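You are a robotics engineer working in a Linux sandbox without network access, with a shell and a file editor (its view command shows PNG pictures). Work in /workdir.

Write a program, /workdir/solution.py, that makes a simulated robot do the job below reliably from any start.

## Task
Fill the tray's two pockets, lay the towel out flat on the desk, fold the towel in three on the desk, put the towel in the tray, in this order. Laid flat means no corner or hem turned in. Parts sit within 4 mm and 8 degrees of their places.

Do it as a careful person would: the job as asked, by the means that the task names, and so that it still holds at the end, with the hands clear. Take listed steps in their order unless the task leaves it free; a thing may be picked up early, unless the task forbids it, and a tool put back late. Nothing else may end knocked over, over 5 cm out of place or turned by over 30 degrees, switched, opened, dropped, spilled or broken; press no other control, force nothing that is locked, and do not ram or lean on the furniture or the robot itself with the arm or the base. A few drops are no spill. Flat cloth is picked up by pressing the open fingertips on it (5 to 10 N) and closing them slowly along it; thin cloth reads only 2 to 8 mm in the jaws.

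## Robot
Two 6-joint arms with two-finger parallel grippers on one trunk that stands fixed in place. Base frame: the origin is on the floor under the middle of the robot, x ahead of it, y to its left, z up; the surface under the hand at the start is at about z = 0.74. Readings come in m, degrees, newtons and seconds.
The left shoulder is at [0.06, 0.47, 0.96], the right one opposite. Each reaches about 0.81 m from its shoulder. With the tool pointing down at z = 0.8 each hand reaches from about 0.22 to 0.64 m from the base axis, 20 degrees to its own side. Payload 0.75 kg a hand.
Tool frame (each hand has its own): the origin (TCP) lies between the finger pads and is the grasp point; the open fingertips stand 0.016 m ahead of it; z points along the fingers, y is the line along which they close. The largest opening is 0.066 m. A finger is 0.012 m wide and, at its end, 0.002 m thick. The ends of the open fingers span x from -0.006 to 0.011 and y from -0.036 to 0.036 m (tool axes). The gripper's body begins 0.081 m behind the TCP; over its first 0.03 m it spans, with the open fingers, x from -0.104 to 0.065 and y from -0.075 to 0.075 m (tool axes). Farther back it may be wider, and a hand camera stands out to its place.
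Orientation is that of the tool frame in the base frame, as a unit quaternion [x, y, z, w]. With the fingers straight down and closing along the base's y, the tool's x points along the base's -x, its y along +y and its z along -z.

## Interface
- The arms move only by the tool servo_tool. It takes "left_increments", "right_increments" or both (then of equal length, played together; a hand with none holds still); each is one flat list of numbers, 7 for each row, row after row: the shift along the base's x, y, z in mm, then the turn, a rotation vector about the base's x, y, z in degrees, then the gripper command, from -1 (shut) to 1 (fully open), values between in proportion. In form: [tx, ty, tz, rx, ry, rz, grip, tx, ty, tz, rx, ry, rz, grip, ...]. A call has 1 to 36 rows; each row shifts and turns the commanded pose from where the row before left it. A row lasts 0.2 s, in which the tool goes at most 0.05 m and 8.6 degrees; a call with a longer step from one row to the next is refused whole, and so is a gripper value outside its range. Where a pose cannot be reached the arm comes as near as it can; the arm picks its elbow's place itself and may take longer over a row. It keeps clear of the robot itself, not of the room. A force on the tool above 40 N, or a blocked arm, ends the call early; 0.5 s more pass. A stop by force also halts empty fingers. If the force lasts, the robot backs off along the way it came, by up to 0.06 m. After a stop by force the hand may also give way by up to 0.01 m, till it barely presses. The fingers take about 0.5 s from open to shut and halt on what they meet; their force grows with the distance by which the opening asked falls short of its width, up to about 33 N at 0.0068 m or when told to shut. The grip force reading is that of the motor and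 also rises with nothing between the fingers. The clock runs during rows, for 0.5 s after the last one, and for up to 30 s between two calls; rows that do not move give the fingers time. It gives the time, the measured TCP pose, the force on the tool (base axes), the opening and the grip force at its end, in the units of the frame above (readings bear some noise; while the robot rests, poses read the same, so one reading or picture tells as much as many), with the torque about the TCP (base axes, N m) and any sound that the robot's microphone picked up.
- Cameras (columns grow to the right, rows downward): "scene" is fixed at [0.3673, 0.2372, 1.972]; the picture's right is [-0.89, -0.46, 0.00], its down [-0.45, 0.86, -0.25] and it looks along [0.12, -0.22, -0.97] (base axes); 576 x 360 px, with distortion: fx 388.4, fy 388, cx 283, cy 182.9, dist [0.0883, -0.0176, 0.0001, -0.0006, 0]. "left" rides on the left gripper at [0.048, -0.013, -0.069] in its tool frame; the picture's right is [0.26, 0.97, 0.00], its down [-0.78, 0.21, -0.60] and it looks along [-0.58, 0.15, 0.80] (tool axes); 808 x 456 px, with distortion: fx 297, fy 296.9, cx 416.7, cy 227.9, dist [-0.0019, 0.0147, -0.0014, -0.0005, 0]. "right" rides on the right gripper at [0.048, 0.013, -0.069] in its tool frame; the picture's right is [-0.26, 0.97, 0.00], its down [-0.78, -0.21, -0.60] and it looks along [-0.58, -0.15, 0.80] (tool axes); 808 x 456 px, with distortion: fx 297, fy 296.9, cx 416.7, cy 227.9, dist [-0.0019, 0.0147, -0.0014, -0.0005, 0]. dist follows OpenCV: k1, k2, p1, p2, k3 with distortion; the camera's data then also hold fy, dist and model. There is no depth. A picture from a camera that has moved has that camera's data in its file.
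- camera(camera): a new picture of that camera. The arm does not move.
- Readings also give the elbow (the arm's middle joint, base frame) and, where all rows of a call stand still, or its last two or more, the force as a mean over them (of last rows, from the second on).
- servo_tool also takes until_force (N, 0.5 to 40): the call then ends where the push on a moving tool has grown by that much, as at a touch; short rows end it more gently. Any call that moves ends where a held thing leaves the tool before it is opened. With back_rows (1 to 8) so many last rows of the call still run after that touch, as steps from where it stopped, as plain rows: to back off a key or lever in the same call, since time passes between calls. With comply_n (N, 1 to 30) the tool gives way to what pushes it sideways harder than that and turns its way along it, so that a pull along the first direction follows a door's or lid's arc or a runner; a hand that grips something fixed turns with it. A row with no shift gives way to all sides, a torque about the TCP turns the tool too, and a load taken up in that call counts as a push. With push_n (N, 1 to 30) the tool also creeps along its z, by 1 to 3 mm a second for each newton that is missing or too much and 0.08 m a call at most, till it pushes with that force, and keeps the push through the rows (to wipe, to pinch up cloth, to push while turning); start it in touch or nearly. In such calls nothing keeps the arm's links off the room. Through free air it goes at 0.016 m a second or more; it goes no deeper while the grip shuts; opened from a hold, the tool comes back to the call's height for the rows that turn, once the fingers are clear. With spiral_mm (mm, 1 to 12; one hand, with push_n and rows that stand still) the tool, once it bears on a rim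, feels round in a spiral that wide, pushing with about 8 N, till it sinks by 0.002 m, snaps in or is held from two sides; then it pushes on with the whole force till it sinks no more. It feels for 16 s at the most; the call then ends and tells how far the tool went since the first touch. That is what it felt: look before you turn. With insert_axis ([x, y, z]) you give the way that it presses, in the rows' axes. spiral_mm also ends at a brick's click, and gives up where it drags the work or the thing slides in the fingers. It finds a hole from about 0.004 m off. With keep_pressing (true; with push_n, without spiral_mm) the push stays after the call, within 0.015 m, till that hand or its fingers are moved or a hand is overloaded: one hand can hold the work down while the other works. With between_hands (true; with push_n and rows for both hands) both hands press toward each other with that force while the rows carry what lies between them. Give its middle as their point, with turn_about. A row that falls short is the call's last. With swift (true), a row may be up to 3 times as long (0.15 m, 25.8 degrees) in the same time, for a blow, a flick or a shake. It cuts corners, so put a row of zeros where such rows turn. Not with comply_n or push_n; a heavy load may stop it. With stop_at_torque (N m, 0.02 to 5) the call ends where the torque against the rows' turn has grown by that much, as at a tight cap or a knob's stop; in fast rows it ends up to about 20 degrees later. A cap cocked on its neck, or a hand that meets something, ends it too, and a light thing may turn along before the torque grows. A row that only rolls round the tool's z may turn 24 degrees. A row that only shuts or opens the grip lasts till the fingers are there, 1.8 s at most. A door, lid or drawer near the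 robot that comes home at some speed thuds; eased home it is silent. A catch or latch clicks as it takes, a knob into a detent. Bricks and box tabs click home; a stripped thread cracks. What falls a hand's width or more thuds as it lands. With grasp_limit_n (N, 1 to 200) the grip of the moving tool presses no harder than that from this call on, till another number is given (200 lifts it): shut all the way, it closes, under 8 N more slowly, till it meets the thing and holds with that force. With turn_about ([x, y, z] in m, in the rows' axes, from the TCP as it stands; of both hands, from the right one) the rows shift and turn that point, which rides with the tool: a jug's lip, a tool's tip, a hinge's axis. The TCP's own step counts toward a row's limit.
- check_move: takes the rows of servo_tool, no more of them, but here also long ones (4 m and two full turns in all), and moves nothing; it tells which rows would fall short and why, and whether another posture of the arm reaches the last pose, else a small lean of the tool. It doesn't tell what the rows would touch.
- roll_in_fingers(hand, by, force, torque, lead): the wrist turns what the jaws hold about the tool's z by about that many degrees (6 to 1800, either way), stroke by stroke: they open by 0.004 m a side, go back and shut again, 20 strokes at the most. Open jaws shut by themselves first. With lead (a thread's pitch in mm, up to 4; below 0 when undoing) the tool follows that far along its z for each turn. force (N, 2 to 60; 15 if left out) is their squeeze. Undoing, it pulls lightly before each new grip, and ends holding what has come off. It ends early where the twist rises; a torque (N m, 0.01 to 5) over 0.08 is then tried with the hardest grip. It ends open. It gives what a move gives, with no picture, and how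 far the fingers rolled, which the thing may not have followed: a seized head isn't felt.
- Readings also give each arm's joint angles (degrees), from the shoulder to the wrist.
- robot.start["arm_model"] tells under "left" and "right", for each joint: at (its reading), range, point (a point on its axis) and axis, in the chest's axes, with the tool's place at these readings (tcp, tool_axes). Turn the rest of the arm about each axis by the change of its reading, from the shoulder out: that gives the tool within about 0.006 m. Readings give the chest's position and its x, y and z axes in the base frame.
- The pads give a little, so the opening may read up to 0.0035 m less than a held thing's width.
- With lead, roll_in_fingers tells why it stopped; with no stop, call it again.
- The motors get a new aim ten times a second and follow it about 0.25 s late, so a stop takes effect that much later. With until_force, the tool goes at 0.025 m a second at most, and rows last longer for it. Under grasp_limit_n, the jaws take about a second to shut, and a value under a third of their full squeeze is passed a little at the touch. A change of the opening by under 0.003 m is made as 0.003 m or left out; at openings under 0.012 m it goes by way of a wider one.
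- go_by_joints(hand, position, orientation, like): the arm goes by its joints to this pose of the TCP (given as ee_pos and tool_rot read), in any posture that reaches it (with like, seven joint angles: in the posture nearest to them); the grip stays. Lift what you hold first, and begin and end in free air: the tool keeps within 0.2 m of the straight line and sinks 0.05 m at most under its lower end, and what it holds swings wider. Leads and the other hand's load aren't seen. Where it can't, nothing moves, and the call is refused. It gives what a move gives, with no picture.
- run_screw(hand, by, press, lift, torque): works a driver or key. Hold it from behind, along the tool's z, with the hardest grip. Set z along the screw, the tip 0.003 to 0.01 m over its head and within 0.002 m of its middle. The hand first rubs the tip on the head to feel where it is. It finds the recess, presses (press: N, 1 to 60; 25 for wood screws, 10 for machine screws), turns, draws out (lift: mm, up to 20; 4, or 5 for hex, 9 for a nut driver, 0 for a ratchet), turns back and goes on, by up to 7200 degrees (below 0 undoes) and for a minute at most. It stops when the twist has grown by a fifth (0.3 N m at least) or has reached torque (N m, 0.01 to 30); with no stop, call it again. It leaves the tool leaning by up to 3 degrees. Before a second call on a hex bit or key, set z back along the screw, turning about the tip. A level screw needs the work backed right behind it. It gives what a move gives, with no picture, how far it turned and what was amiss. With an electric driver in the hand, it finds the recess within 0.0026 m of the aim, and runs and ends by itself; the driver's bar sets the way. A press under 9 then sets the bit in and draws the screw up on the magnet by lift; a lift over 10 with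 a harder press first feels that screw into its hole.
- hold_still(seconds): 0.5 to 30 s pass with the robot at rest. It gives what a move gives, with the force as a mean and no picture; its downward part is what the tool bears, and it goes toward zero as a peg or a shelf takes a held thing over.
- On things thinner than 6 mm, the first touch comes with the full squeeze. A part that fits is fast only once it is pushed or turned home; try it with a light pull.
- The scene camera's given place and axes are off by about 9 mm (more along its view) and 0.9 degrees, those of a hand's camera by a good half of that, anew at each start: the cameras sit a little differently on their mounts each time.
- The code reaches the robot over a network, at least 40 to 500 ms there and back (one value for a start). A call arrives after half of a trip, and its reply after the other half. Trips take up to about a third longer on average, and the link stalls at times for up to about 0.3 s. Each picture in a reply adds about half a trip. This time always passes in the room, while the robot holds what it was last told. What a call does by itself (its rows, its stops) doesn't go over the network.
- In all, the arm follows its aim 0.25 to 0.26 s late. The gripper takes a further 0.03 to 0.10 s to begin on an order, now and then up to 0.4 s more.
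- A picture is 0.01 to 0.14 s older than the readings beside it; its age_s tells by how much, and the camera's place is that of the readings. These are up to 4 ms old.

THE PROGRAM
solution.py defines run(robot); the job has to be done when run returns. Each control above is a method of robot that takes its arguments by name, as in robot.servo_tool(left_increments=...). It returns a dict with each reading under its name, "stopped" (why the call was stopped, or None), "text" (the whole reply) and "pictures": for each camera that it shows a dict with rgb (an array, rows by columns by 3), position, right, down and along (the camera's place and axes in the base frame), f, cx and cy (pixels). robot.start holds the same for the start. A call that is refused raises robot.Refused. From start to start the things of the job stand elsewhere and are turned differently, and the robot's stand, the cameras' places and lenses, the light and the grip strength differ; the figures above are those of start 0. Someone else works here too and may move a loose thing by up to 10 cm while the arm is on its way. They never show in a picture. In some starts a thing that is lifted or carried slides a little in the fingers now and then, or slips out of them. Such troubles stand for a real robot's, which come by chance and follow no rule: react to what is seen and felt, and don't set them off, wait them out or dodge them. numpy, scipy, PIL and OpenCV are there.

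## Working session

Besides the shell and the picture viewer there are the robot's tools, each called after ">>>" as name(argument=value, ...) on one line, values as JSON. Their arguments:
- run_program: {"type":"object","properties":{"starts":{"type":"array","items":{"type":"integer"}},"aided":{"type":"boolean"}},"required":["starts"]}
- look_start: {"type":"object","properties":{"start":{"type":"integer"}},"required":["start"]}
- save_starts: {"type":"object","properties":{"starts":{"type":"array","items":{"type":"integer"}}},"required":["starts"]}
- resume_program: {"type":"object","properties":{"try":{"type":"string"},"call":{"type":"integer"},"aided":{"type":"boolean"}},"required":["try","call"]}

Start 0 reads:
time: 0.0
left_ee_pos: [0.357, 0.217, 1.0068]
left_tool_rot: [0.002, 1.0, 0.007, -0.007]
left_ft_force: [-0.5, 0.0, -0.1]
left_wrist_torque: [0.0, 0.0, -0.03]
left_gripper_width: 0.066
left_gripper_force: 0.0
left_joint angles: [40.4, 7.3, 0.0, 91.0, 0.0, 82.8, 40.2]
left_elbow: [0.134, 0.407, 1.2502]
right_ee_pos: [0.3432, -0.079, 1.01]
right_tool_rot: [-0.004, 1.0, -0.009, -0.007]
right_ft_force: [0.5, 0.6, 0.3]
right_wrist_torque: [-0.01, 0.0, 0.01]
right_gripper_width: 0.066
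right_gripper_force: 0.1
right_joint angles: [54.1, 26.6, 0.0, 61.8, 0.0, 92.9, 53.7]
right_elbow: [0.1699, -0.3178, 1.2019]
chest position: [-0.0001, -0.0001, 0.9599]
chest axes: [[1.0, -0.0004, 0.0], [0.0004, 1.0, 0.0], [0.0, 0.0, 1.0]]
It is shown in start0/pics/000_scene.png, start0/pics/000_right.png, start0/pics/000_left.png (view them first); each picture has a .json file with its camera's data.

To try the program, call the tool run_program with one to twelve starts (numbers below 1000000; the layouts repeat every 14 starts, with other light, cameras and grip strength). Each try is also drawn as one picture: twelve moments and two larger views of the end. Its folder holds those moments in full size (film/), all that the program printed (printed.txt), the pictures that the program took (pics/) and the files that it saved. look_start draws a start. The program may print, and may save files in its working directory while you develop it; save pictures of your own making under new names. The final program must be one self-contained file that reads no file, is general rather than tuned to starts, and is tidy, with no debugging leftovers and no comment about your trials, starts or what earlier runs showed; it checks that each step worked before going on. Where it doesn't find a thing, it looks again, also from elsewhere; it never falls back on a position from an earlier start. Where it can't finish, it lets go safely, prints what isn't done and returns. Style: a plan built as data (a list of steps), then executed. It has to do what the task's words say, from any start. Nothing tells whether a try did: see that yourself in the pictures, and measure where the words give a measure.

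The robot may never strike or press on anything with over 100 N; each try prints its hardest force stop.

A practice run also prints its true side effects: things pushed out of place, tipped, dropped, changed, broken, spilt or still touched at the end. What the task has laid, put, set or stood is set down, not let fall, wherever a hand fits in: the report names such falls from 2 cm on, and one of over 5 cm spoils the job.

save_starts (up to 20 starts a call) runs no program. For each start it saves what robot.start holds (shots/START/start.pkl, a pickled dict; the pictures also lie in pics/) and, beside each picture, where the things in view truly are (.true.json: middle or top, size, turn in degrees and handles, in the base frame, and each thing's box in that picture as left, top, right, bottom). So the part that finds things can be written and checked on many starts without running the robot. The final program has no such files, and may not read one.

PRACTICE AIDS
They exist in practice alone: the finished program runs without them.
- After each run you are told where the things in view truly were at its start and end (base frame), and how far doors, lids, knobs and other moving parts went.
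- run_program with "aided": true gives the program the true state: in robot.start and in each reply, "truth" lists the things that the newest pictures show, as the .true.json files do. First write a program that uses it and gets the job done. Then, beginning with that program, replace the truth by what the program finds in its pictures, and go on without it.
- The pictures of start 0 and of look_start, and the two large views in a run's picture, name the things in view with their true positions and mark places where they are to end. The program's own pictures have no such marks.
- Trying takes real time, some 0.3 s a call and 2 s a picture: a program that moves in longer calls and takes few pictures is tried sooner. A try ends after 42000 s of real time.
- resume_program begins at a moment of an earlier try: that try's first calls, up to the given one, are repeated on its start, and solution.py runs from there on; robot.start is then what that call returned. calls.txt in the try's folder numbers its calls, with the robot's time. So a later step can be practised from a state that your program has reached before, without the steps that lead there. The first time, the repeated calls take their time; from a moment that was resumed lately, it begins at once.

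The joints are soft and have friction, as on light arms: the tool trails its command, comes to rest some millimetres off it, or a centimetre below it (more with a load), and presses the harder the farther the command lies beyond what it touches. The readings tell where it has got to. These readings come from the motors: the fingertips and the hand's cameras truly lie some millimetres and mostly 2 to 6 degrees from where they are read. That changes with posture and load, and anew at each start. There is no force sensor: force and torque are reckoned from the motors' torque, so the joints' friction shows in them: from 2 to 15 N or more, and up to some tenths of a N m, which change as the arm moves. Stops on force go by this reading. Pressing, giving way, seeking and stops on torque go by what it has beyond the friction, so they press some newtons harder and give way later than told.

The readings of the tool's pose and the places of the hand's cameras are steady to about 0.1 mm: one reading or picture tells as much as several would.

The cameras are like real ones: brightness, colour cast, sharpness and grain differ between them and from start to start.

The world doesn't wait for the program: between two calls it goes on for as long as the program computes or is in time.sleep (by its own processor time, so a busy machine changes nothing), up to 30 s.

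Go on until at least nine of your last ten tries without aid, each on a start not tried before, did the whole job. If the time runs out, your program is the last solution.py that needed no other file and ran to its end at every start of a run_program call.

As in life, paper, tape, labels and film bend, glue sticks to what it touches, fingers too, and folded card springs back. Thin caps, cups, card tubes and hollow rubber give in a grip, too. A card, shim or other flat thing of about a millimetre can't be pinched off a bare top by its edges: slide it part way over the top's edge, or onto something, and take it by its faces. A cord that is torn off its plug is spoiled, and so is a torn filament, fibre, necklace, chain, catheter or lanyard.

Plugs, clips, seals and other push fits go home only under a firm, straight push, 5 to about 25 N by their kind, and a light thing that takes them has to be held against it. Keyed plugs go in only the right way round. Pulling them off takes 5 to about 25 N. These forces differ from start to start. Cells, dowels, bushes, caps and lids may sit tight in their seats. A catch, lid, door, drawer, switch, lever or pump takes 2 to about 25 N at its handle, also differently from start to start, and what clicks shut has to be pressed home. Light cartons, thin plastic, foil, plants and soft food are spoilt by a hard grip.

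```bash
cd /workdir; ls -laR . | head -50; cat start0/pics/*.json; nproc; free -g; python3 -c "import sys, numpy, scipy, cv2; print(sys.version, numpy.__version__, scipy.__version__, cv2.__version__)"
```

```text
.:
total 16
drwxr-xr-x  4 agent agent 4096 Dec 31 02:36 .
drwxr-xr-x 22 root  root  4096 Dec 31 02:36 ..
drwxr-xr-x  2 agent agent 4096 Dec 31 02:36 pics
drwxr-xr-x  3 agent agent 4096 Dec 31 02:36 start0

./pics:
total 8
drwxr-xr-x 2 agent agent 4096 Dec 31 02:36 .
drwxr-xr-x 4 agent agent 4096 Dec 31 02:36 ..

./start0:
total 12
drwxr-xr-x 3 agent agent 4096 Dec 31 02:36 .
drwxr-xr-x 4 agent agent 4096 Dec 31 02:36 ..
drwxr-xr-x 2 agent agent 4096 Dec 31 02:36 pics

./start0/pics:
total 1284
drwxr-xr-x 2 agent agent   4096 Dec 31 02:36 .
drwxr-xr-x 3 agent agent   4096 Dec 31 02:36 ..
-rw-r--r-- 1 agent agent    276 Jan  1  1970 000_left.json
-rw-r--r-- 1 agent agent 439161 Jan  1  1970 000_left.png
-rw-r--r-- 1 agent agent    279 Jan  1  1970 000_right.json
-rw-r--r-- 1 agent agent 520274 Jan  1  1970 000_right.png
-rw-r--r-- 1 agent agent    277 Jan  1  1970 000_scene.json
-rw-r--r-- 1 agent agent 323618 Jan  1  1970 000_scene.png
{"position": [0.3104, 0.2029, 1.0775], "right": [-0.252, 0.9676, 0.0165], "down": [0.7851, 0.1944, 0.588], "along": [0.5658, 0.1612, -0.8086], "f": 297.0, "cx": 416.7, "cy": 227.9, "fy": 296.9, "dist": [-0.0019, 0.0147, -0.0014, -0.0005, 0], "model": "radial", "age_s": 0.019}{"position": [0.2968, -0.065, 1.0798], "right": [0.2501, 0.968, -0.0214], "down": [0.7851, -0.1898, 0.5896], "along": [0.5666, -0.1642, -0.8075], "f": 297.0, "cx": 416.7, "cy": 227.9, "fy": 296.9, "dist": [-0.0019, 0.0147, -0.0014, -0.0005, 0], "model": "radial", "age_s": 0.019}{"position": [0.3673, 0.2372, 1.972], "right": [-0.8872, -0.4615, 0.0], "down": [-0.4469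, 0.8591, -0.2496], "along": [0.1152, -0.2214, -0.9684], "f": 388.4, "cx": 283.0, "cy": 182.9, "fy": 388.0, "dist": [0.0883, -0.0176, 0.0001, -0.0006, 0], "model": "radial", "age_s": 0.053}2
               total        used        free      shared  buff/cache   available
Mem:               3           0           3           0           0           3
Swap:              0           0           0
3.13.15 (main, Aug  5 2026, 12:25:43) [GCC 15.3.0] 2.3.5 1.16.1 4.12.0
```

View /workdir/start0/pics/000_scene.png

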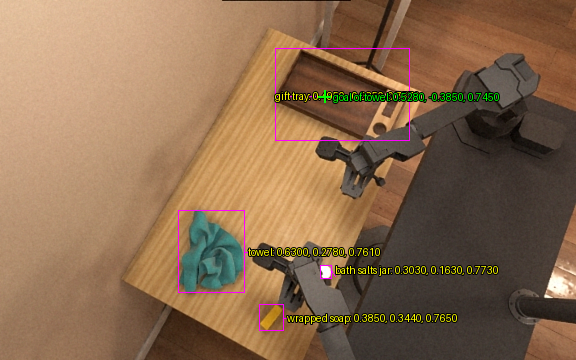

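View /workdir/start0/pics/000_left.png

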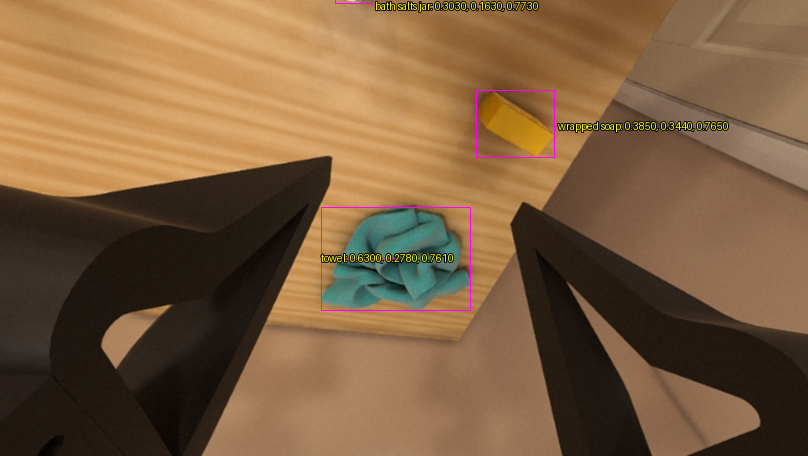

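View /workdir/start0/pics/000_right.png

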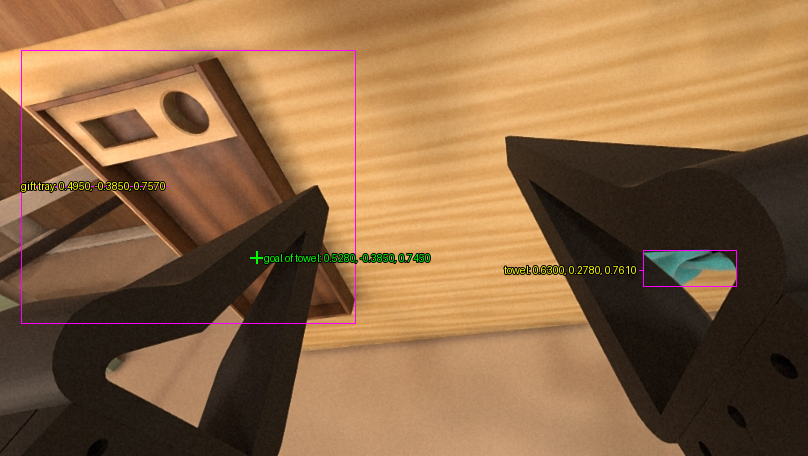

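>>> save_starts(starts=[0,1,2,3,4,5,6,7,8,9,10,11,12,13,14,15,16,17,18,19])

```text
shots/0: start.pkl, pics/000_scene.true.json, pics/000_right.true.json, pics/000_left.true.json
shots/1: start.pkl, pics/000_scene.true.json, pics/000_right.true.json, pics/000_left.true.json
shots/2: start.pkl, pics/000_scene.true.json, pics/000_right.true.json, pics/000_left.true.json
shots/3: start.pkl, pics/000_scene.true.json, pics/000_right.true.json, pics/000_left.true.json
shots/4: start.pkl, pics/000_scene.true.json, pics/000_right.true.json, pics/000_left.true.json
shots/5: start.pkl, pics/000_scene.true.json, pics/000_right.true.json, pics/000_left.true.json
shots/6: start.pkl, pics/000_scene.true.json, pics/000_right.true.json, pics/000_left.true.json
shots/7: start.pkl, pics/000_scene.true.json, pics/000_right.true.json, pics/000_left.true.json
shots/8: start.pkl, pics/000_scene.true.json, pics/000_right.true.json, pics/000_left.true.json
shots/9: start.pkl, pics/000_scene.true.json, pics/000_right.true.json, pics/000_left.true.json
shots/10: start.pkl, pics/000_scene.true.json, pics/000_right.true.json, pics/000_left.true.json
shots/11: start.pkl, pics/000_scene.true.json, pics/000_right.true.json, pics/000_left.true.json
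shots/12: start.pkl, pics/000_scene.true.json, pics/000_right.true.json, pics/000_left.true.json
shots/13: start.pkl, pics/000_scene.true.json, pics/000_right.true.json, pics/000_left.true.json
shots/14: start.pkl, pics/000_scene.true.json, pics/000_right.true.json, pics/000_left.true.json
shots/15: start.pkl, pics/000_scene.true.json, pics/000_right.true.json, pics/000_left.true.json
shots/16: start.pkl, pics/000_scene.true.json, pics/000_right.true.json, pics/000_left.true.json
shots/17: start.pkl, pics/000_scene.true.json, pics/000_right.true.json, pics/000_left.true.json
shots/18: start.pkl, pics/000_scene.true.json, pics/000_right.true.json, pics/000_left.true.json
shots/19: start.pkl, pics/000_scene.true.json, pics/000_right.true.json, pics/000_left.true.json
```

```bash
cd /workdir; ls shots/0 shots/0/pics; cat shots/0/pics/000_scene.true.json; echo; python3 -c "
import pickle
d=pickle.load(open('shots/0/start.pkl','rb'))
for k,v in d.items():
    if k=='pictures':
        for c,p in v.items():
            print(c,{a:(b if a!='rgb' else (b.shape,b.dtype)) for a,b in p.items()})
    else: print(k,repr(v))
"
```

```text
shots/0:
pics
start.pkl

shots/0/pics:
000_left.json
000_left.png
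000_left.true.json
000_right.json
000_right.png
000_right.true.json
000_scene.json
000_scene.png
000_scene.true.json
{"time_s": 0.0, "things": [{"name": "bath salts jar", "centre": [0.303, 0.163, 0.773], "size": [0.042, 0.042, 0.067], "yaw": 178.0, "tilt": 0, "foot_top_z": [0.74, 0.807], "box": [320, 265, 331, 278]}, {"name": "wrapped soap", "centre": [0.385, 0.344, 0.765], "size": [0.07, 0.028, 0.05], "yaw": -104.0, "tilt": 0, "foot_top_z": [0.74, 0.79], "box": [259, 304, 283, 330]}, {"name": "towel", "centre": [0.63, 0.278, 0.761], "corners": [[0.574, 0.199, 0.76], [0.751, 0.171, 0.743], [0.679, 0.382, 0.743], [0.529, 0.306, 0.758]], "top_z": 0.815, "own_corners": [[0.619, 0.344, 0.743], [0.543, 0.234, 0.743], [0.751, 0.171, 0.743], [0.646, 0.396, 0.76]], "lies_open": 0.29, "box": [178, 210, 244, 292]}, {"name": "desk", "top": [0.549, -0.04, 0.74], "size": [0.98, 0.588], "yaw": -90.0}, {"name": "tray", "top": [0.528, -0.385, 0.745], "size": [0.188, 0.322], "yaw": -90.0}, {"name": "gift tray", "centre": [0.495, -0.385, 0.757], "size": [0.2, 0.4, 0.034], "yaw": -90.0, "tilt": 0, "foot_top_z": [0.74, 0.774], "box": [275, 48, 409, 140]}]}
stopped None
text 'time: 0.0\nleft_ee_pos: [0.357, 0.217, 1.0068]\nleft_tool_rot: [0.002, 1.0, 0.007, -0.007]\nleft_ft_force: [-0.5, 0.0, -0.1]\nleft_wrist_torque: [0.0, 0.0, -0.03]\nleft_gripper_width: 0.066\nleft_gripper_force: 0.0\nleft_joint angles: [40.4, 7.3, 0.0, 91.0, 0.0, 82.8, 40.2]\nleft_elbow: [0.134, 0.407, 1.2502]\nright_ee_pos: [0.3432, -0.079, 1.01]\nright_tool_rot: [-0.004, 1.0, -0.009, -0.007]\nright_ft_force: [0.5, 0.6, 0.3]\nright_wrist_torque: [-0.01, 0.0, 0.01]\nright_gripper_width: 0.066\nright_gripper_force: 0.1\nright_joint angles: [54.1, 26.6, 0.0, 61.8, 0.0, 92.9, 53.7]\nright_elbow: [0.1699, -0.3178, 1.2019]\nchest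 position: [-0.0001, -0.0001, 0.9599]\nchest axes: [[1.0, -0.0004, 0.0], [0.0004, 1.0, 0.0], [0.0, 0.0, 1.0]]'
time 0.0
left_ee_pos [0.357, 0.217, 1.0068]
left_tool_rot [0.002, 1.0, 0.007, -0.007]
left_ft_force [-0.5, 0.0, -0.1]
left_wrist_torque [0.0, 0.0, -0.03]
left_gripper_width 0.066
left_gripper_force 0.0
left_joint angles [40.4, 7.3, 0.0, 91.0, 0.0, 82.8, 40.2]
left_elbow [0.134, 0.407, 1.2502]
right_ee_pos [0.3432, -0.079, 1.01]
right_tool_rot [-0.004, 1.0, -0.009, -0.007]
right_ft_force [0.5, 0.6, 0.3]
right_wrist_torque [-0.01, 0.0, 0.01]
right_gripper_width 0.066
right_gripper_force 0.1
right_joint angles [54.1, 26.6, 0.0, 61.8, 0.0, 92.9, 53.7]
right_elbow [0.1699, -0.3178, 1.2019]
chest position [-0.0001, -0.0001, 0.9599]
chest axes [[1.0, -0.0004, 0.0], [0.0004, 1.0, 0.0], [0.0, 0.0, 1.0]]
scene {'position': array([0.3673, 0.2372, 1.972 ]), 'right': array([-0.8872, -0.4615,  0.    ]), 'down': array([-0.4469,  0.8591, -0.2496]), 'along': array([ 0.1152, -0.2214, -0.9684]), 'f': 388.4, 'cx': 283.0, 'cy': 182.9, 'fy': 388.0, 'dist': array([ 0.0883, -0.0176,  0.0001, -0.0006,  0.    ]), 'model': 'radial', 'age_s': 0.053, 'rgb': ((360, 576, 3), dtype('uint8'))}
right {'position': array([ 0.2968, -0.065 ,  1.0798]), 'right': array([ 0.2501,  0.968 , -0.0214]), 'down': array([ 0.7851, -0.1898,  0.5896]), 'along': array([ 0.5666, -0.1642, -0.8075]), 'f': 297.0, 'cx': 416.7, 'cy': 227.9, 'fy': 296.9, 'dist': array([-0.0019,  0.0147, -0.0014, -0.0005,  0.    ]), 'model': 'radial', 'age_s': 0.019, 'rgb': ((456, 808, 3), dtype('uint8'))}
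left {'position': array([0.3104, 0.2029, 1.0775]), 'right': array([-0.252 ,  0.9676,  0.0165]), 'down': array([0.7851, 0.1944, 0.588 ]), 'along': array([ 0.5658,  0.1612, -0.8086]), 'f': 297.0, 'cx': 416.7, 'cy': 227.9, 'fy': 296.9, 'dist': array([-0.0019,  0.0147, -0.0014, -0.0005,  0.    ]), 'model': 'radial', 'age_s': 0.019, 'rgb': ((456, 808, 3), dtype('uint8'))}
arm_model {'left': {'at': [40.43, 7.31, 0.0, 91.03, -0.01, 82.81, 40.21], 'range': [[-175.0, 175.0], [-104.0, 70.0], [0.0, 0.0], [2.0, 178.0], [-175.0, 175.0], [-105.0, 126.0], [-175.0, 175.0]], 'point': [[0.06, 0.47, -0.048], [0.06, 0.47, 0.0], [0.06, 0.47, 0.0], [0.134, 0.4069, 0.29], [0.2847, 0.2786, 0.261], [0.36, 0.2144, 0.2465], [0.3584, 0.2158, 0.1418]], 'axis': [[0.0, 0.0, -1.0], [0.6485, 0.7612, 0.0], [0.0, 0.0, 0.0], [0.6485, 0.7612, 0.0], [-0.7532, 0.6416, 0.145], [0.6485, 0.7612, 0.0002], [0.0151, -0.0132, 0.9998]], 'slides': [False, False, False, False, False, False, False], 'tcp': [0.357, 0.2171, 0.0468], 'tool_axes': [[-0.9999, 0.003, 0.0144], [0.0032, 0.9999, 0.0132], [-0.0143, 0.0132, -0.9998]]}, 'right': {'at': [54.09, 26.62, 0.0, 61.83, 0.05, 92.87, 53.65], 'range': [[-175.0, 175.0], [-104.0, 70.0], [0.0, 0.0], [2.0, 178.0], [-175.0, 175.0], [-105.0, 126.0], [-175.0, 175.0]], 'point': [[0.06, -0.47, -0.0481], [0.06, -0.47, 0.0], [0.06, -0.47, 0.0], [0.1701, -0.318, 0.2415], [0.2873, -0.1561, 0.2469], [0.346, -0.0751, 0.2496], [0.3445, -0.077, 0.1449]], 'axis': [[0.0, 0.0, 1.0], [-0.8099, 0.5865, 0.0], [0.0, 0.0, 0.0], [-0.8099, 0.5865, 0.0], [0.5863, 0.8096, 0.027], [-0.8099, 0.5865, 0.0008], [-0.0142, -0.0183, -0.9997]], 'slides': [False, False, False, False, False, False, False], 'tcp': [0.3432, -0.0788, 0.0499], 'tool_axes': [[-0.9999, -0.0067, 0.0136], [-0.007, 0.9998, -0.0182], [-0.0134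, -0.0183, -0.9997]]}}
```

```bash
cd /workdir; python3 -c "
import json
for s in range(20):
    d=json.load(open(f'shots/{s}/pics/000_scene.true.json'))
    print(s)
    it = d if isinstance(d,list) else d.get('things',d)
    for t in it:
        print('   ',{k:v for k,v in t.items() if k!='box'} if isinstance(t,dict) else (t,it[t]))
"
```

```text
0
    {'name': 'bath salts jar', 'centre': [0.303, 0.163, 0.773], 'size': [0.042, 0.042, 0.067], 'yaw': 178.0, 'tilt': 0, 'foot_top_z': [0.74, 0.807]}
    {'name': 'wrapped soap', 'centre': [0.385, 0.344, 0.765], 'size': [0.07, 0.028, 0.05], 'yaw': -104.0, 'tilt': 0, 'foot_top_z': [0.74, 0.79]}
    {'name': 'towel', 'centre': [0.63, 0.278, 0.761], 'corners': [[0.574, 0.199, 0.76], [0.751, 0.171, 0.743], [0.679, 0.382, 0.743], [0.529, 0.306, 0.758]], 'top_z': 0.815, 'own_corners': [[0.619, 0.344, 0.743], [0.543, 0.234, 0.743], [0.751, 0.171, 0.743], [0.646, 0.396, 0.76]], 'lies_open': 0.29}
    {'name': 'desk', 'top': [0.549, -0.04, 0.74], 'size': [0.98, 0.588], 'yaw': -90.0}
    {'name': 'tray', 'top': [0.528, -0.385, 0.745], 'size': [0.188, 0.322], 'yaw': -90.0}
    {'name': 'gift tray', 'centre': [0.495, -0.385, 0.757], 'size': [0.2, 0.4, 0.034], 'yaw': -90.0, 'tilt': 0, 'foot_top_z': [0.74, 0.774]}
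1
    {'name': 'bath salts jar', 'centre': [0.286, 0.282, 0.773], 'size': [0.042, 0.042, 0.067], 'yaw': -143.0, 'tilt': 0, 'foot_top_z': [0.74, 0.807]}
    {'name': 'wrapped soap', 'centre': [0.426, 0.446, 0.765], 'size': [0.07, 0.028, 0.05], 'yaw': 98.0, 'tilt': 0, 'foot_top_z': [0.74, 0.79]}
    {'name': 'towel', 'centre': [0.536, 0.324, 0.759], 'corners': [[0.454, 0.269, 0.766], [0.636, 0.196, 0.743], [0.621, 0.4, 0.754], [0.451, 0.38, 0.759]], 'top_z': 0.798, 'own_corners': [[0.538, 0.388, 0.743], [0.437, 0.311, 0.743], [0.636, 0.196, 0.743], [0.548, 0.436, 0.765]], 'lies_open': 0.3}
    {'name': 'desk', 'top': [0.499, 0.01, 0.74], 'size': [0.98, 0.588], 'yaw': -90.0}
    {'name': 'tray', 'top': [0.478, -0.335, 0.745], 'size': [0.188, 0.322], 'yaw': -90.0}
    {'name': 'gift tray', 'centre': [0.445, -0.335, 0.757], 'size': [0.2, 0.4, 0.034], 'yaw': -90.0, 'tilt': 0, 'foot_top_z': [0.74, 0.774]}
2
    {'name': 'bath salts jar', 'centre': [0.344, 0.301, 0.773], 'size': [0.042, 0.042, 0.067], 'yaw': 113.0, 'tilt': 0, 'foot_top_z': [0.74, 0.807]}
    {'name': 'wrapped soap', 'centre': [0.343, 0.421, 0.765], 'size': [0.07, 0.028, 0.05], 'yaw': -51.0, 'tilt': 0, 'foot_top_z': [0.74, 0.79]}
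    {'name': 'towel', 'centre': [0.55, 0.367, 0.759], 'corners': [[0.589, 0.263, 0.749], [0.695, 0.299, 0.743], [0.566, 0.48, 0.743], [0.437, 0.341, 0.753]], 'top_z': 0.799, 'own_corners': [[0.528, 0.442, 0.743], [0.452, 0.323, 0.743], [0.695, 0.299, 0.743], [0.498, 0.439, 0.76]], 'lies_open': 0.31}
    {'name': 'desk', 'top': [0.499, 0.01, 0.74], 'size': [0.98, 0.588], 'yaw': -90.0}
    {'name': 'tray', 'top': [0.478, -0.335, 0.745], 'size': [0.188, 0.322], 'yaw': -90.0}
    {'name': 'gift tray', 'centre': [0.445, -0.335, 0.757], 'size': [0.2, 0.4, 0.034], 'yaw': -90.0, 'tilt': 0, 'foot_top_z': [0.74, 0.774]}
3
    {'name': 'bath salts jar', 'centre': [0.403, 0.402, 0.773], 'size': [0.042, 0.042, 0.067], 'yaw': -59.0, 'tilt': 0, 'foot_top_z': [0.74, 0.807]}
    {'name': 'wrapped soap', 'centre': [0.3, 0.389, 0.765], 'size': [0.07, 0.028, 0.05], 'yaw': -1.0, 'tilt': 0, 'foot_top_z': [0.74, 0.79]}
    {'name': 'towel', 'centre': [0.549, 0.274, 0.759], 'corners': [[0.479, 0.21, 0.767], [0.645, 0.129, 0.743], [0.597, 0.386, 0.757], [0.455, 0.334, 0.761]], 'top_z': 0.82, 'own_corners': [[0.556, 0.348, 0.743], [0.448, 0.266, 0.743], [0.645, 0.129, 0.743], [0.597, 0.386, 0.757]], 'lies_open': 0.33}
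    {'name': 'desk', 'top': [0.499, 0.01, 0.74], 'size': [0.98, 0.588], 'yaw': -90.0}
    {'name': 'tray', 'top': [0.478, -0.335, 0.745], 'size': [0.188, 0.322], 'yaw': -90.0}
    {'name': 'gift tray', 'centre': [0.445, -0.335, 0.757], 'size': [0.2, 0.4, 0.034], 'yaw': -90.0, 'tilt': 0, 'foot_top_z': [0.74, 0.774]}
4
    {'name': 'bath salts jar', 'centre': [0.334, 0.278, 0.773], 'size': [0.042, 0.042, 0.067], 'yaw': 91.0, 'tilt': 0, 'foot_top_z': [0.74, 0.807]}
    {'name': 'wrapped soap', 'centre': [0.284, 0.439, 0.765], 'size': [0.07, 0.028, 0.05], 'yaw': 98.0, 'tilt': 0, 'foot_top_z': [0.74, 0.79]}
    {'name': 'towel', 'centre': [0.552, 0.306, 0.76], 'corners': [[0.526, 0.212, 0.76], [0.687, 0.297, 0.743], [0.551, 0.426, 0.753], [0.453, 0.293, 0.765]], 'top_z': 0.809, 'own_corners': [[0.52, 0.36, 0.743], [0.475, 0.242, 0.743], [0.687, 0.297, 0.743], [0.484, 0.371, 0.745]], 'lies_open': 0.27}
    {'name': 'desk', 'top': [0.499, 0.01, 0.74], 'size': [0.98, 0.588], 'yaw': -90.0}
    {'name': 'tray', 'top': [0.478, -0.335, 0.745], 'size': [0.188, 0.322], 'yaw': -90.0}
    {'name': 'gift tray', 'centre': [0.445, -0.335, 0.757], 'size': [0.2, 0.4, 0.034], 'yaw': -90.0, 'tilt': 0, 'foot_top_z': [0.74, 0.774]}
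5
    {'name': 'bath salts jar', 'centre': [0.365, 0.287, 0.773], 'size': [0.042, 0.042, 0.067], 'yaw': -162.0, 'tilt': 0, 'foot_top_z': [0.74, 0.807]}
    {'name': 'wrapped soap', 'centre': [0.285, 0.41, 0.765], 'size': [0.07, 0.028, 0.05], 'yaw': 167.0, 'tilt': 0, 'foot_top_z': [0.74, 0.79]}
    {'name': 'towel', 'centre': [0.555, 0.273, 0.758], 'corners': [[0.592, 0.178, 0.753], [0.709, 0.23, 0.743], [0.522, 0.387, 0.762], [0.451, 0.225, 0.753]], 'top_z': 0.794, 'own_corners': [[0.51, 0.347, 0.743], [0.471, 0.211, 0.743], [0.709, 0.23, 0.743], [0.507, 0.385, 0.756]], 'lies_open': 0.32}
    {'name': 'desk', 'top': [0.499, 0.01, 0.74], 'size': [0.98, 0.588], 'yaw': -90.0}
    {'name': 'tray', 'top': [0.478, -0.335, 0.745], 'size': [0.188, 0.322], 'yaw': -90.0}
    {'name': 'gift tray', 'centre': [0.445, -0.335, 0.757], 'size': [0.2, 0.4, 0.034], 'yaw': -90.0, 'tilt': 0, 'foot_top_z': [0.74, 0.774]}
6
    {'name': 'bath salts jar', 'centre': [0.374, 0.338, 0.773], 'size': [0.042, 0.042, 0.067], 'yaw': -149.0, 'tilt': 0, 'foot_top_z': [0.74, 0.807]}
    {'name': 'wrapped soap', 'centre': [0.351, 0.402, 0.765], 'size': [0.07, 0.028, 0.05], 'yaw': 5.0, 'tilt': 0, 'foot_top_z': [0.74, 0.79]}
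    {'name': 'towel', 'centre': [0.549, 0.338, 0.759], 'corners': [[0.525, 0.237, 0.749], [0.635, 0.191, 0.743], [0.615, 0.423, 0.756], [0.462, 0.404, 0.755]], 'top_z': 0.808, 'own_corners': [[0.559, 0.406, 0.743], [0.448, 0.333, 0.743], [0.635, 0.191, 0.743], [0.592, 0.44, 0.753]], 'lies_open': 0.32}
    {'name': 'desk', 'top': [0.499, 0.01, 0.74], 'size': [0.98, 0.588], 'yaw': -90.0}
    {'name': 'tray', 'top': [0.478, -0.335, 0.745], 'size': [0.188, 0.322], 'yaw': -90.0}
    {'name': 'gift tray', 'centre': [0.445, -0.335, 0.757], 'size': [0.2, 0.4, 0.034], 'yaw': -90.0, 'tilt': 0, 'foot_top_z': [0.74, 0.774]}
7
    {'name': 'bath salts jar', 'centre': [0.226, 0.287, 0.773], 'size': [0.042, 0.042, 0.067], 'yaw': -133.0, 'tilt': 0, 'foot_top_z': [0.74, 0.807]}
    {'name': 'wrapped soap', 'centre': [0.308, 0.324, 0.765], 'size': [0.07, 0.028, 0.05], 'yaw': -34.0, 'tilt': 0, 'foot_top_z': [0.74, 0.79]}
    {'name': 'towel', 'centre': [0.487, 0.305, 0.76], 'corners': [[0.457, 0.204, 0.752], [0.574, 0.177, 0.743], [0.565, 0.382, 0.755], [0.383, 0.341, 0.752]], 'top_z': 0.804, 'own_corners': [[0.51, 0.372, 0.743], [0.387, 0.316, 0.743], [0.574, 0.177, 0.743], [0.484, 0.396, 0.76]], 'lies_open': 0.29}
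    {'name': 'desk', 'top': [0.449, 0.01, 0.74], 'size': [0.98, 0.588], 'yaw': -90.0}
    {'name': 'tray', 'top': [0.428, -0.335, 0.745], 'size': [0.188, 0.322], 'yaw': -90.0}
    {'name': 'gift tray', 'centre': [0.395, -0.335, 0.757], 'size': [0.2, 0.4, 0.034], 'yaw': -90.0, 'tilt': 0, 'foot_top_z': [0.74, 0.774]}
8
    {'name': 'bath salts jar', 'centre': [0.268, 0.32, 0.773], 'size': [0.042, 0.042, 0.067], 'yaw': 138.0, 'tilt': 0, 'foot_top_z': [0.74, 0.807]}
    {'name': 'wrapped soap', 'centre': [0.344, 0.433, 0.765], 'size': [0.07, 0.028, 0.05], 'yaw': 58.0, 'tilt': 0, 'foot_top_z': [0.74, 0.79]}
    {'name': 'towel', 'centre': [0.458, 0.356, 0.758], 'corners': [[0.48, 0.244, 0.749], [0.596, 0.259, 0.743], [0.465, 0.484, 0.743], [0.345, 0.384, 0.743]], 'top_z': 0.801, 'own_corners': [[0.379, 0.374, 0.743], [0.36, 0.32, 0.744], [0.596, 0.259, 0.743], [0.465, 0.484, 0.743]], 'lies_open': 0.33}
    {'name': 'desk', 'top': [0.449, 0.01, 0.74], 'size': [0.98, 0.588], 'yaw': -90.0}
    {'name': 'tray', 'top': [0.428, -0.335, 0.745], 'size': [0.188, 0.322], 'yaw': -90.0}
    {'name': 'gift tray', 'centre': [0.395, -0.335, 0.757], 'size': [0.2, 0.4, 0.034], 'yaw': -90.0, 'tilt': 0, 'foot_top_z': [0.74, 0.774]}
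9
    {'name': 'bath salts jar', 'centre': [0.301, 0.316, 0.773], 'size': [0.042, 0.042, 0.067], 'yaw': -104.0, 'tilt': 0, 'foot_top_z': [0.74, 0.807]}
    {'name': 'wrapped soap', 'centre': [0.394, 0.422, 0.765], 'size': [0.07, 0.028, 0.05], 'yaw': 32.0, 'tilt': 0, 'foot_top_z': [0.74, 0.79]}
    {'name': 'towel', 'centre': [0.533, 0.283, 0.76], 'corners': [[0.461, 0.217, 0.758], [0.641, 0.15, 0.743], [0.583, 0.395, 0.754], [0.436, 0.329, 0.76]], 'top_z': 0.81, 'own_corners': [[0.529, 0.35, 0.743], [0.438, 0.253, 0.743], [0.641, 0.15, 0.743], [0.583, 0.395, 0.754]], 'lies_open': 0.3}
    {'name': 'desk', 'top': [0.499, 0.01, 0.74], 'size': [0.98, 0.588], 'yaw': -90.0}
    {'name': 'tray', 'top': [0.478, -0.335, 0.745], 'size': [0.188, 0.322], 'yaw': -90.0}
    {'name': 'gift tray', 'centre': [0.445, -0.335, 0.757], 'size': [0.2, 0.4, 0.034], 'yaw': -90.0, 'tilt': 0, 'foot_top_z': [0.74, 0.774]}
10
    {'name': 'bath salts jar', 'centre': [0.319, 0.304, 0.773], 'size': [0.042, 0.042, 0.067], 'yaw': -172.0, 'tilt': 0, 'foot_top_z': [0.74, 0.807]}
    {'name': 'wrapped soap', 'centre': [0.308, 0.41, 0.765], 'size': [0.07, 0.028, 0.05], 'yaw': 52.0, 'tilt': 0, 'foot_top_z': [0.74, 0.79]}
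    {'name': 'towel', 'centre': [0.553, 0.315, 0.76], 'corners': [[0.59, 0.22, 0.75], [0.699, 0.277, 0.744], [0.558, 0.429, 0.75], [0.447, 0.277, 0.752]], 'top_z': 0.803, 'own_corners': [[0.515, 0.391, 0.743], [0.467, 0.261, 0.743], [0.699, 0.277, 0.744], [0.489, 0.382, 0.757]], 'lies_open': 0.29}
    {'name': 'desk', 'top': [0.499, 0.01, 0.74], 'size': [0.98, 0.588], 'yaw': -90.0}
    {'name': 'tray', 'top': [0.478, -0.335, 0.745], 'size': [0.188, 0.322], 'yaw': -90.0}
    {'name': 'gift tray', 'centre': [0.445, -0.335, 0.757], 'size': [0.2, 0.4, 0.034], 'yaw': -90.0, 'tilt': 0, 'foot_top_z': [0.74, 0.774]}
11
    {'name': 'bath salts jar', 'centre': [0.365, 0.293, 0.773], 'size': [0.042, 0.042, 0.067], 'yaw': -128.0, 'tilt': 0, 'foot_top_z': [0.74, 0.807]}
    {'name': 'wrapped soap', 'centre': [0.313, 0.433, 0.765], 'size': [0.07, 0.028, 0.05], 'yaw': -126.0, 'tilt': 0, 'foot_top_z': [0.74, 0.79]}
    {'name': 'towel', 'centre': [0.551, 0.338, 0.759], 'corners': [[0.483, 0.265, 0.75], [0.64, 0.188, 0.743], [0.602, 0.444, 0.758], [0.464, 0.41, 0.754]], 'top_z': 0.82, 'own_corners': [[0.571, 0.421, 0.743], [0.452, 0.333, 0.743], [0.64, 0.188, 0.743], [0.602, 0.444, 0.758]], 'lies_open': 0.34}
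    {'name': 'desk', 'top': [0.499, 0.01, 0.74], 'size': [0.98, 0.588], 'yaw': -90.0}
    {'name': 'tray', 'top': [0.478, -0.335, 0.745], 'size': [0.188, 0.322], 'yaw': -90.0}
    {'name': 'gift tray', 'centre': [0.445, -0.335, 0.757], 'size': [0.2, 0.4, 0.034], 'yaw': -90.0, 'tilt': 0, 'foot_top_z': [0.74, 0.774]}
12
    {'name': 'bath salts jar', 'centre': [0.39, 0.45, 0.773], 'size': [0.042, 0.042, 0.067], 'yaw': 153.0, 'tilt': 0, 'foot_top_z': [0.74, 0.807]}
    {'name': 'wrapped soap', 'centre': [0.309, 0.41, 0.765], 'size': [0.07, 0.028, 0.05], 'yaw': 48.0, 'tilt': 0, 'foot_top_z': [0.74, 0.79]}
    {'name': 'towel', 'centre': [0.478, 0.272, 0.758], 'corners': [[0.476, 0.166, 0.748], [0.595, 0.148, 0.743], [0.504, 0.384, 0.76], [0.379, 0.315, 0.759]], 'top_z': 0.793, 'own_corners': [[0.472, 0.342, 0.743], [0.384, 0.241, 0.743], [0.595, 0.148, 0.743], [0.504, 0.384, 0.76]], 'lies_open': 0.32}
    {'name': 'desk', 'top': [0.499, 0.01, 0.74], 'size': [0.98, 0.588], 'yaw': -90.0}
    {'name': 'tray', 'top': [0.478, -0.335, 0.745], 'size': [0.188, 0.322], 'yaw': -90.0}
    {'name': 'gift tray', 'centre': [0.445, -0.335, 0.757], 'size': [0.2, 0.4, 0.034], 'yaw': -90.0, 'tilt': 0, 'foot_top_z': [0.74, 0.774]}
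13
    {'name': 'bath salts jar', 'centre': [0.398, 0.288, 0.773], 'size': [0.042, 0.042, 0.067], 'yaw': 5.0, 'tilt': 0, 'foot_top_z': [0.74, 0.807]}
    {'name': 'wrapped soap', 'centre': [0.344, 0.398, 0.765], 'size': [0.07, 0.028, 0.05], 'yaw': 31.0, 'tilt': 0, 'foot_top_z': [0.74, 0.79]}
    {'name': 'towel', 'centre': [0.648, 0.272, 0.759], 'corners': [[0.753, 0.139, 0.743], [0.739, 0.327, 0.747], [0.594, 0.353, 0.757], [0.552, 0.23, 0.753]], 'top_z': 0.8, 'own_corners': [[0.644, 0.341, 0.743], [0.547, 0.254, 0.743], [0.753, 0.139, 0.743], [0.678, 0.385, 0.743]], 'lies_open': 0.33}
    {'name': 'desk', 'top': [0.549, -0.04, 0.74], 'size': [0.98, 0.588], 'yaw': -90.0}
    {'name': 'tray', 'top': [0.528, -0.385, 0.745], 'size': [0.188, 0.322], 'yaw': -90.0}
    {'name': 'gift tray', 'centre': [0.495, -0.385, 0.757], 'size': [0.2, 0.4, 0.034], 'yaw': -90.0, 'tilt': 0, 'foot_top_z': [0.74, 0.774]}
14
    {'name': 'bath salts jar', 'centre': [0.303, 0.163, 0.773], 'size': [0.042, 0.042, 0.067], 'yaw': 178.0, 'tilt': 0, 'foot_top_z': [0.74, 0.807]}
    {'name': 'wrapped soap', 'centre': [0.385, 0.344, 0.765], 'size': [0.07, 0.028, 0.05], 'yaw': -104.0, 'tilt': 0, 'foot_top_z': [0.74, 0.79]}
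    {'name': 'towel', 'centre': [0.63, 0.278, 0.761], 'corners': [[0.574, 0.199, 0.76], [0.751, 0.171, 0.743], [0.679, 0.382, 0.743], [0.529, 0.306, 0.758]], 'top_z': 0.815, 'own_corners': [[0.619, 0.344, 0.743], [0.543, 0.234, 0.743], [0.751, 0.171, 0.743], [0.646, 0.396, 0.76]], 'lies_open': 0.29}
    {'name': 'desk', 'top': [0.549, -0.04, 0.74], 'size': [0.98, 0.588], 'yaw': -90.0}
    {'name': 'tray', 'top': [0.528, -0.385, 0.745], 'size': [0.188, 0.322], 'yaw': -90.0}
    {'name': 'gift tray', 'centre': [0.495, -0.385, 0.757], 'size': [0.2, 0.4, 0.034], 'yaw': -90.0, 'tilt': 0, 'foot_top_z': [0.74, 0.774]}
15
    {'name': 'bath salts jar', 'centre': [0.286, 0.282, 0.773], 'size': [0.042, 0.042, 0.067], 'yaw': -143.0, 'tilt': 0, 'foot_top_z': [0.74, 0.807]}
    {'name': 'wrapped soap', 'centre': [0.426, 0.446, 0.765], 'size': [0.07, 0.028, 0.05], 'yaw': 98.0, 'tilt': 0, 'foot_top_z': [0.74, 0.79]}
    {'name': 'towel', 'centre': [0.536, 0.324, 0.759], 'corners': [[0.454, 0.269, 0.766], [0.636, 0.196, 0.743], [0.621, 0.4, 0.754], [0.451, 0.38, 0.759]], 'top_z': 0.798, 'own_corners': [[0.538, 0.388, 0.743], [0.437, 0.311, 0.743], [0.636, 0.196, 0.743], [0.548, 0.436, 0.765]], 'lies_open': 0.3}
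    {'name': 'desk', 'top': [0.499, 0.01, 0.74], 'size': [0.98, 0.588], 'yaw': -90.0}
    {'name': 'tray', 'top': [0.478, -0.335, 0.745], 'size': [0.188, 0.322], 'yaw': -90.0}
    {'name': 'gift tray', 'centre': [0.445, -0.335, 0.757], 'size': [0.2, 0.4, 0.034], 'yaw': -90.0, 'tilt': 0, 'foot_top_z': [0.74, 0.774]}
16
    {'name': 'bath salts jar', 'centre': [0.344, 0.301, 0.773], 'size': [0.042, 0.042, 0.067], 'yaw': 113.0, 'tilt': 0, 'foot_top_z': [0.74, 0.807]}
    {'name': 'wrapped soap', 'centre': [0.343, 0.421, 0.765], 'size': [0.07, 0.028, 0.05], 'yaw': -51.0, 'tilt': 0, 'foot_top_z': [0.74, 0.79]}
    {'name': 'towel', 'centre': [0.55, 0.367, 0.759], 'corners': [[0.589, 0.263, 0.749], [0.695, 0.299, 0.743], [0.566, 0.48, 0.743], [0.437, 0.341, 0.753]], 'top_z': 0.799, 'own_corners': [[0.528, 0.442, 0.743], [0.452, 0.323, 0.743], [0.695, 0.299, 0.743], [0.498, 0.439, 0.76]], 'lies_open': 0.31}
    {'name': 'desk', 'top': [0.499, 0.01, 0.74], 'size': [0.98, 0.588], 'yaw': -90.0}
    {'name': 'tray', 'top': [0.478, -0.335, 0.745], 'size': [0.188, 0.322], 'yaw': -90.0}
    {'name': 'gift tray', 'centre': [0.445, -0.335, 0.757], 'size': [0.2, 0.4, 0.034], 'yaw': -90.0, 'tilt': 0, 'foot_top_z': [0.74, 0.774]}
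17
    {'name': 'bath salts jar', 'centre': [0.403, 0.402, 0.773], 'size': [0.042, 0.042, 0.067], 'yaw': -59.0, 'tilt': 0, 'foot_top_z': [0.74, 0.807]}
    {'name': 'wrapped soap', 'centre': [0.3, 0.389, 0.765], 'size': [0.07, 0.028, 0.05], 'yaw': -1.0, 'tilt': 0, 'foot_top_z': [0.74, 0.79]}
    {'name': 'towel', 'centre': [0.549, 0.274, 0.759], 'corners': [[0.479, 0.21, 0.767], [0.645, 0.129, 0.743], [0.597, 0.386, 0.757], [0.455, 0.334, 0.761]], 'top_z': 0.82, 'own_corners': [[0.556, 0.348, 0.743], [0.448, 0.266, 0.743], [0.645, 0.129, 0.743], [0.597, 0.386, 0.757]], 'lies_open': 0.33}
    {'name': 'desk', 'top': [0.499, 0.01, 0.74], 'size': [0.98, 0.588], 'yaw': -90.0}
    {'name': 'tray', 'top': [0.478, -0.335, 0.745], 'size': [0.188, 0.322], 'yaw': -90.0}
    {'name': 'gift tray', 'centre': [0.445, -0.335, 0.757], 'size': [0.2, 0.4, 0.034], 'yaw': -90.0, 'tilt': 0, 'foot_top_z': [0.74, 0.774]}
18
    {'name': 'bath salts jar', 'centre': [0.334, 0.278, 0.773], 'size': [0.042, 0.042, 0.067], 'yaw': 91.0, 'tilt': 0, 'foot_top_z': [0.74, 0.807]}
    {'name': 'wrapped soap', 'centre': [0.284, 0.439, 0.765], 'size': [0.07, 0.028, 0.05], 'yaw': 98.0, 'tilt': 0, 'foot_top_z': [0.74, 0.79]}
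    {'name': 'towel', 'centre': [0.552, 0.306, 0.76], 'corners': [[0.526, 0.212, 0.76], [0.687, 0.297, 0.743], [0.551, 0.426, 0.753], [0.453, 0.293, 0.765]], 'top_z': 0.809, 'own_corners': [[0.52, 0.36, 0.743], [0.475, 0.242, 0.743], [0.687, 0.297, 0.743], [0.484, 0.371, 0.745]], 'lies_open': 0.27}
    {'name': 'desk', 'top': [0.499, 0.01, 0.74], 'size': [0.98, 0.588], 'yaw': -90.0}
    {'name': 'tray', 'top': [0.478, -0.335, 0.745], 'size': [0.188, 0.322], 'yaw': -90.0}
    {'name': 'gift tray', 'centre': [0.445, -0.335, 0.757], 'size': [0.2, 0.4, 0.034], 'yaw': -90.0, 'tilt': 0, 'foot_top_z': [0.74, 0.774]}
19
    {'name': 'bath salts jar', 'centre': [0.365, 0.287, 0.773], 'size': [0.042, 0.042, 0.067], 'yaw': -162.0, 'tilt': 0, 'foot_top_z': [0.74, 0.807]}
    {'name': 'wrapped soap', 'centre': [0.285, 0.41, 0.765], 'size': [0.07, 0.028, 0.05], 'yaw': 167.0, 'tilt': 0, 'foot_top_z': [0.74, 0.79]}
    {'name': 'towel', 'centre': [0.555, 0.273, 0.758], 'corners': [[0.592, 0.178, 0.753], [0.709, 0.23, 0.743], [0.522, 0.387, 0.762], [0.451, 0.225, 0.753]], 'top_z': 0.794, 'own_corners': [[0.51, 0.347, 0.743], [0.471, 0.211, 0.743], [0.709, 0.23, 0.743], [0.507, 0.385, 0.756]], 'lies_open': 0.32}
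    {'name': 'desk', 'top': [0.499, 0.01, 0.74], 'size': [0.98, 0.588], 'yaw': -90.0}
    {'name': 'tray', 'top': [0.478, -0.335, 0.745], 'size': [0.188, 0.322], 'yaw': -90.0}
    {'name': 'gift tray', 'centre': [0.445, -0.335, 0.757], 'size': [0.2, 0.4, 0.034], 'yaw': -90.0, 'tilt': 0, 'foot_top_z': [0.74, 0.774]}
```

```bash
cd /workdir; mkdir -p dev; cat > dev/mont.py <<'E'
import pickle, numpy as np, cv2, sys
def mont(ims, cols):
    h,w=ims[0].shape[:2]
    rows=(len(ims)+cols-1)//cols
    M=np.zeros((rows*h,cols*w,3),np.uint8)
    for i,im in enumerate(ims):
        M[i//cols*h:i//cols*h+h,i%cols*w:i%cols*w+w]=im
    return M
if __name__=='__main__':
    for cam,cols in (('scene',3),('left',2),('right',2)):
        ims=[]
        for s in range(20):
            d=pickle.load(open(f'shots/{s}/start.pkl','rb'))
            im=d['pictures'][cam]['rgb'][:,:,::-1].copy()
            cv2.putText(im,str(s),(5,25),0,0.8,(0,255,255),2)
            ims.append(im)
        if cam=='scene':
            cv2.imwrite(f'dev/m_{cam}_a.png',mont(ims[:9],3));cv2.imwrite(f'dev/m_{cam}_b.png',mont(ims[9:18],3))
        else:
            cv2.imwrite(f'dev/m_{cam}_a.png',mont(ims[:6],2));cv2.imwrite(f'dev/m_{cam}_b.png',mont(ims[6:12],2))
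E
python3 dev/mont.py
```

```text
(no output)
```

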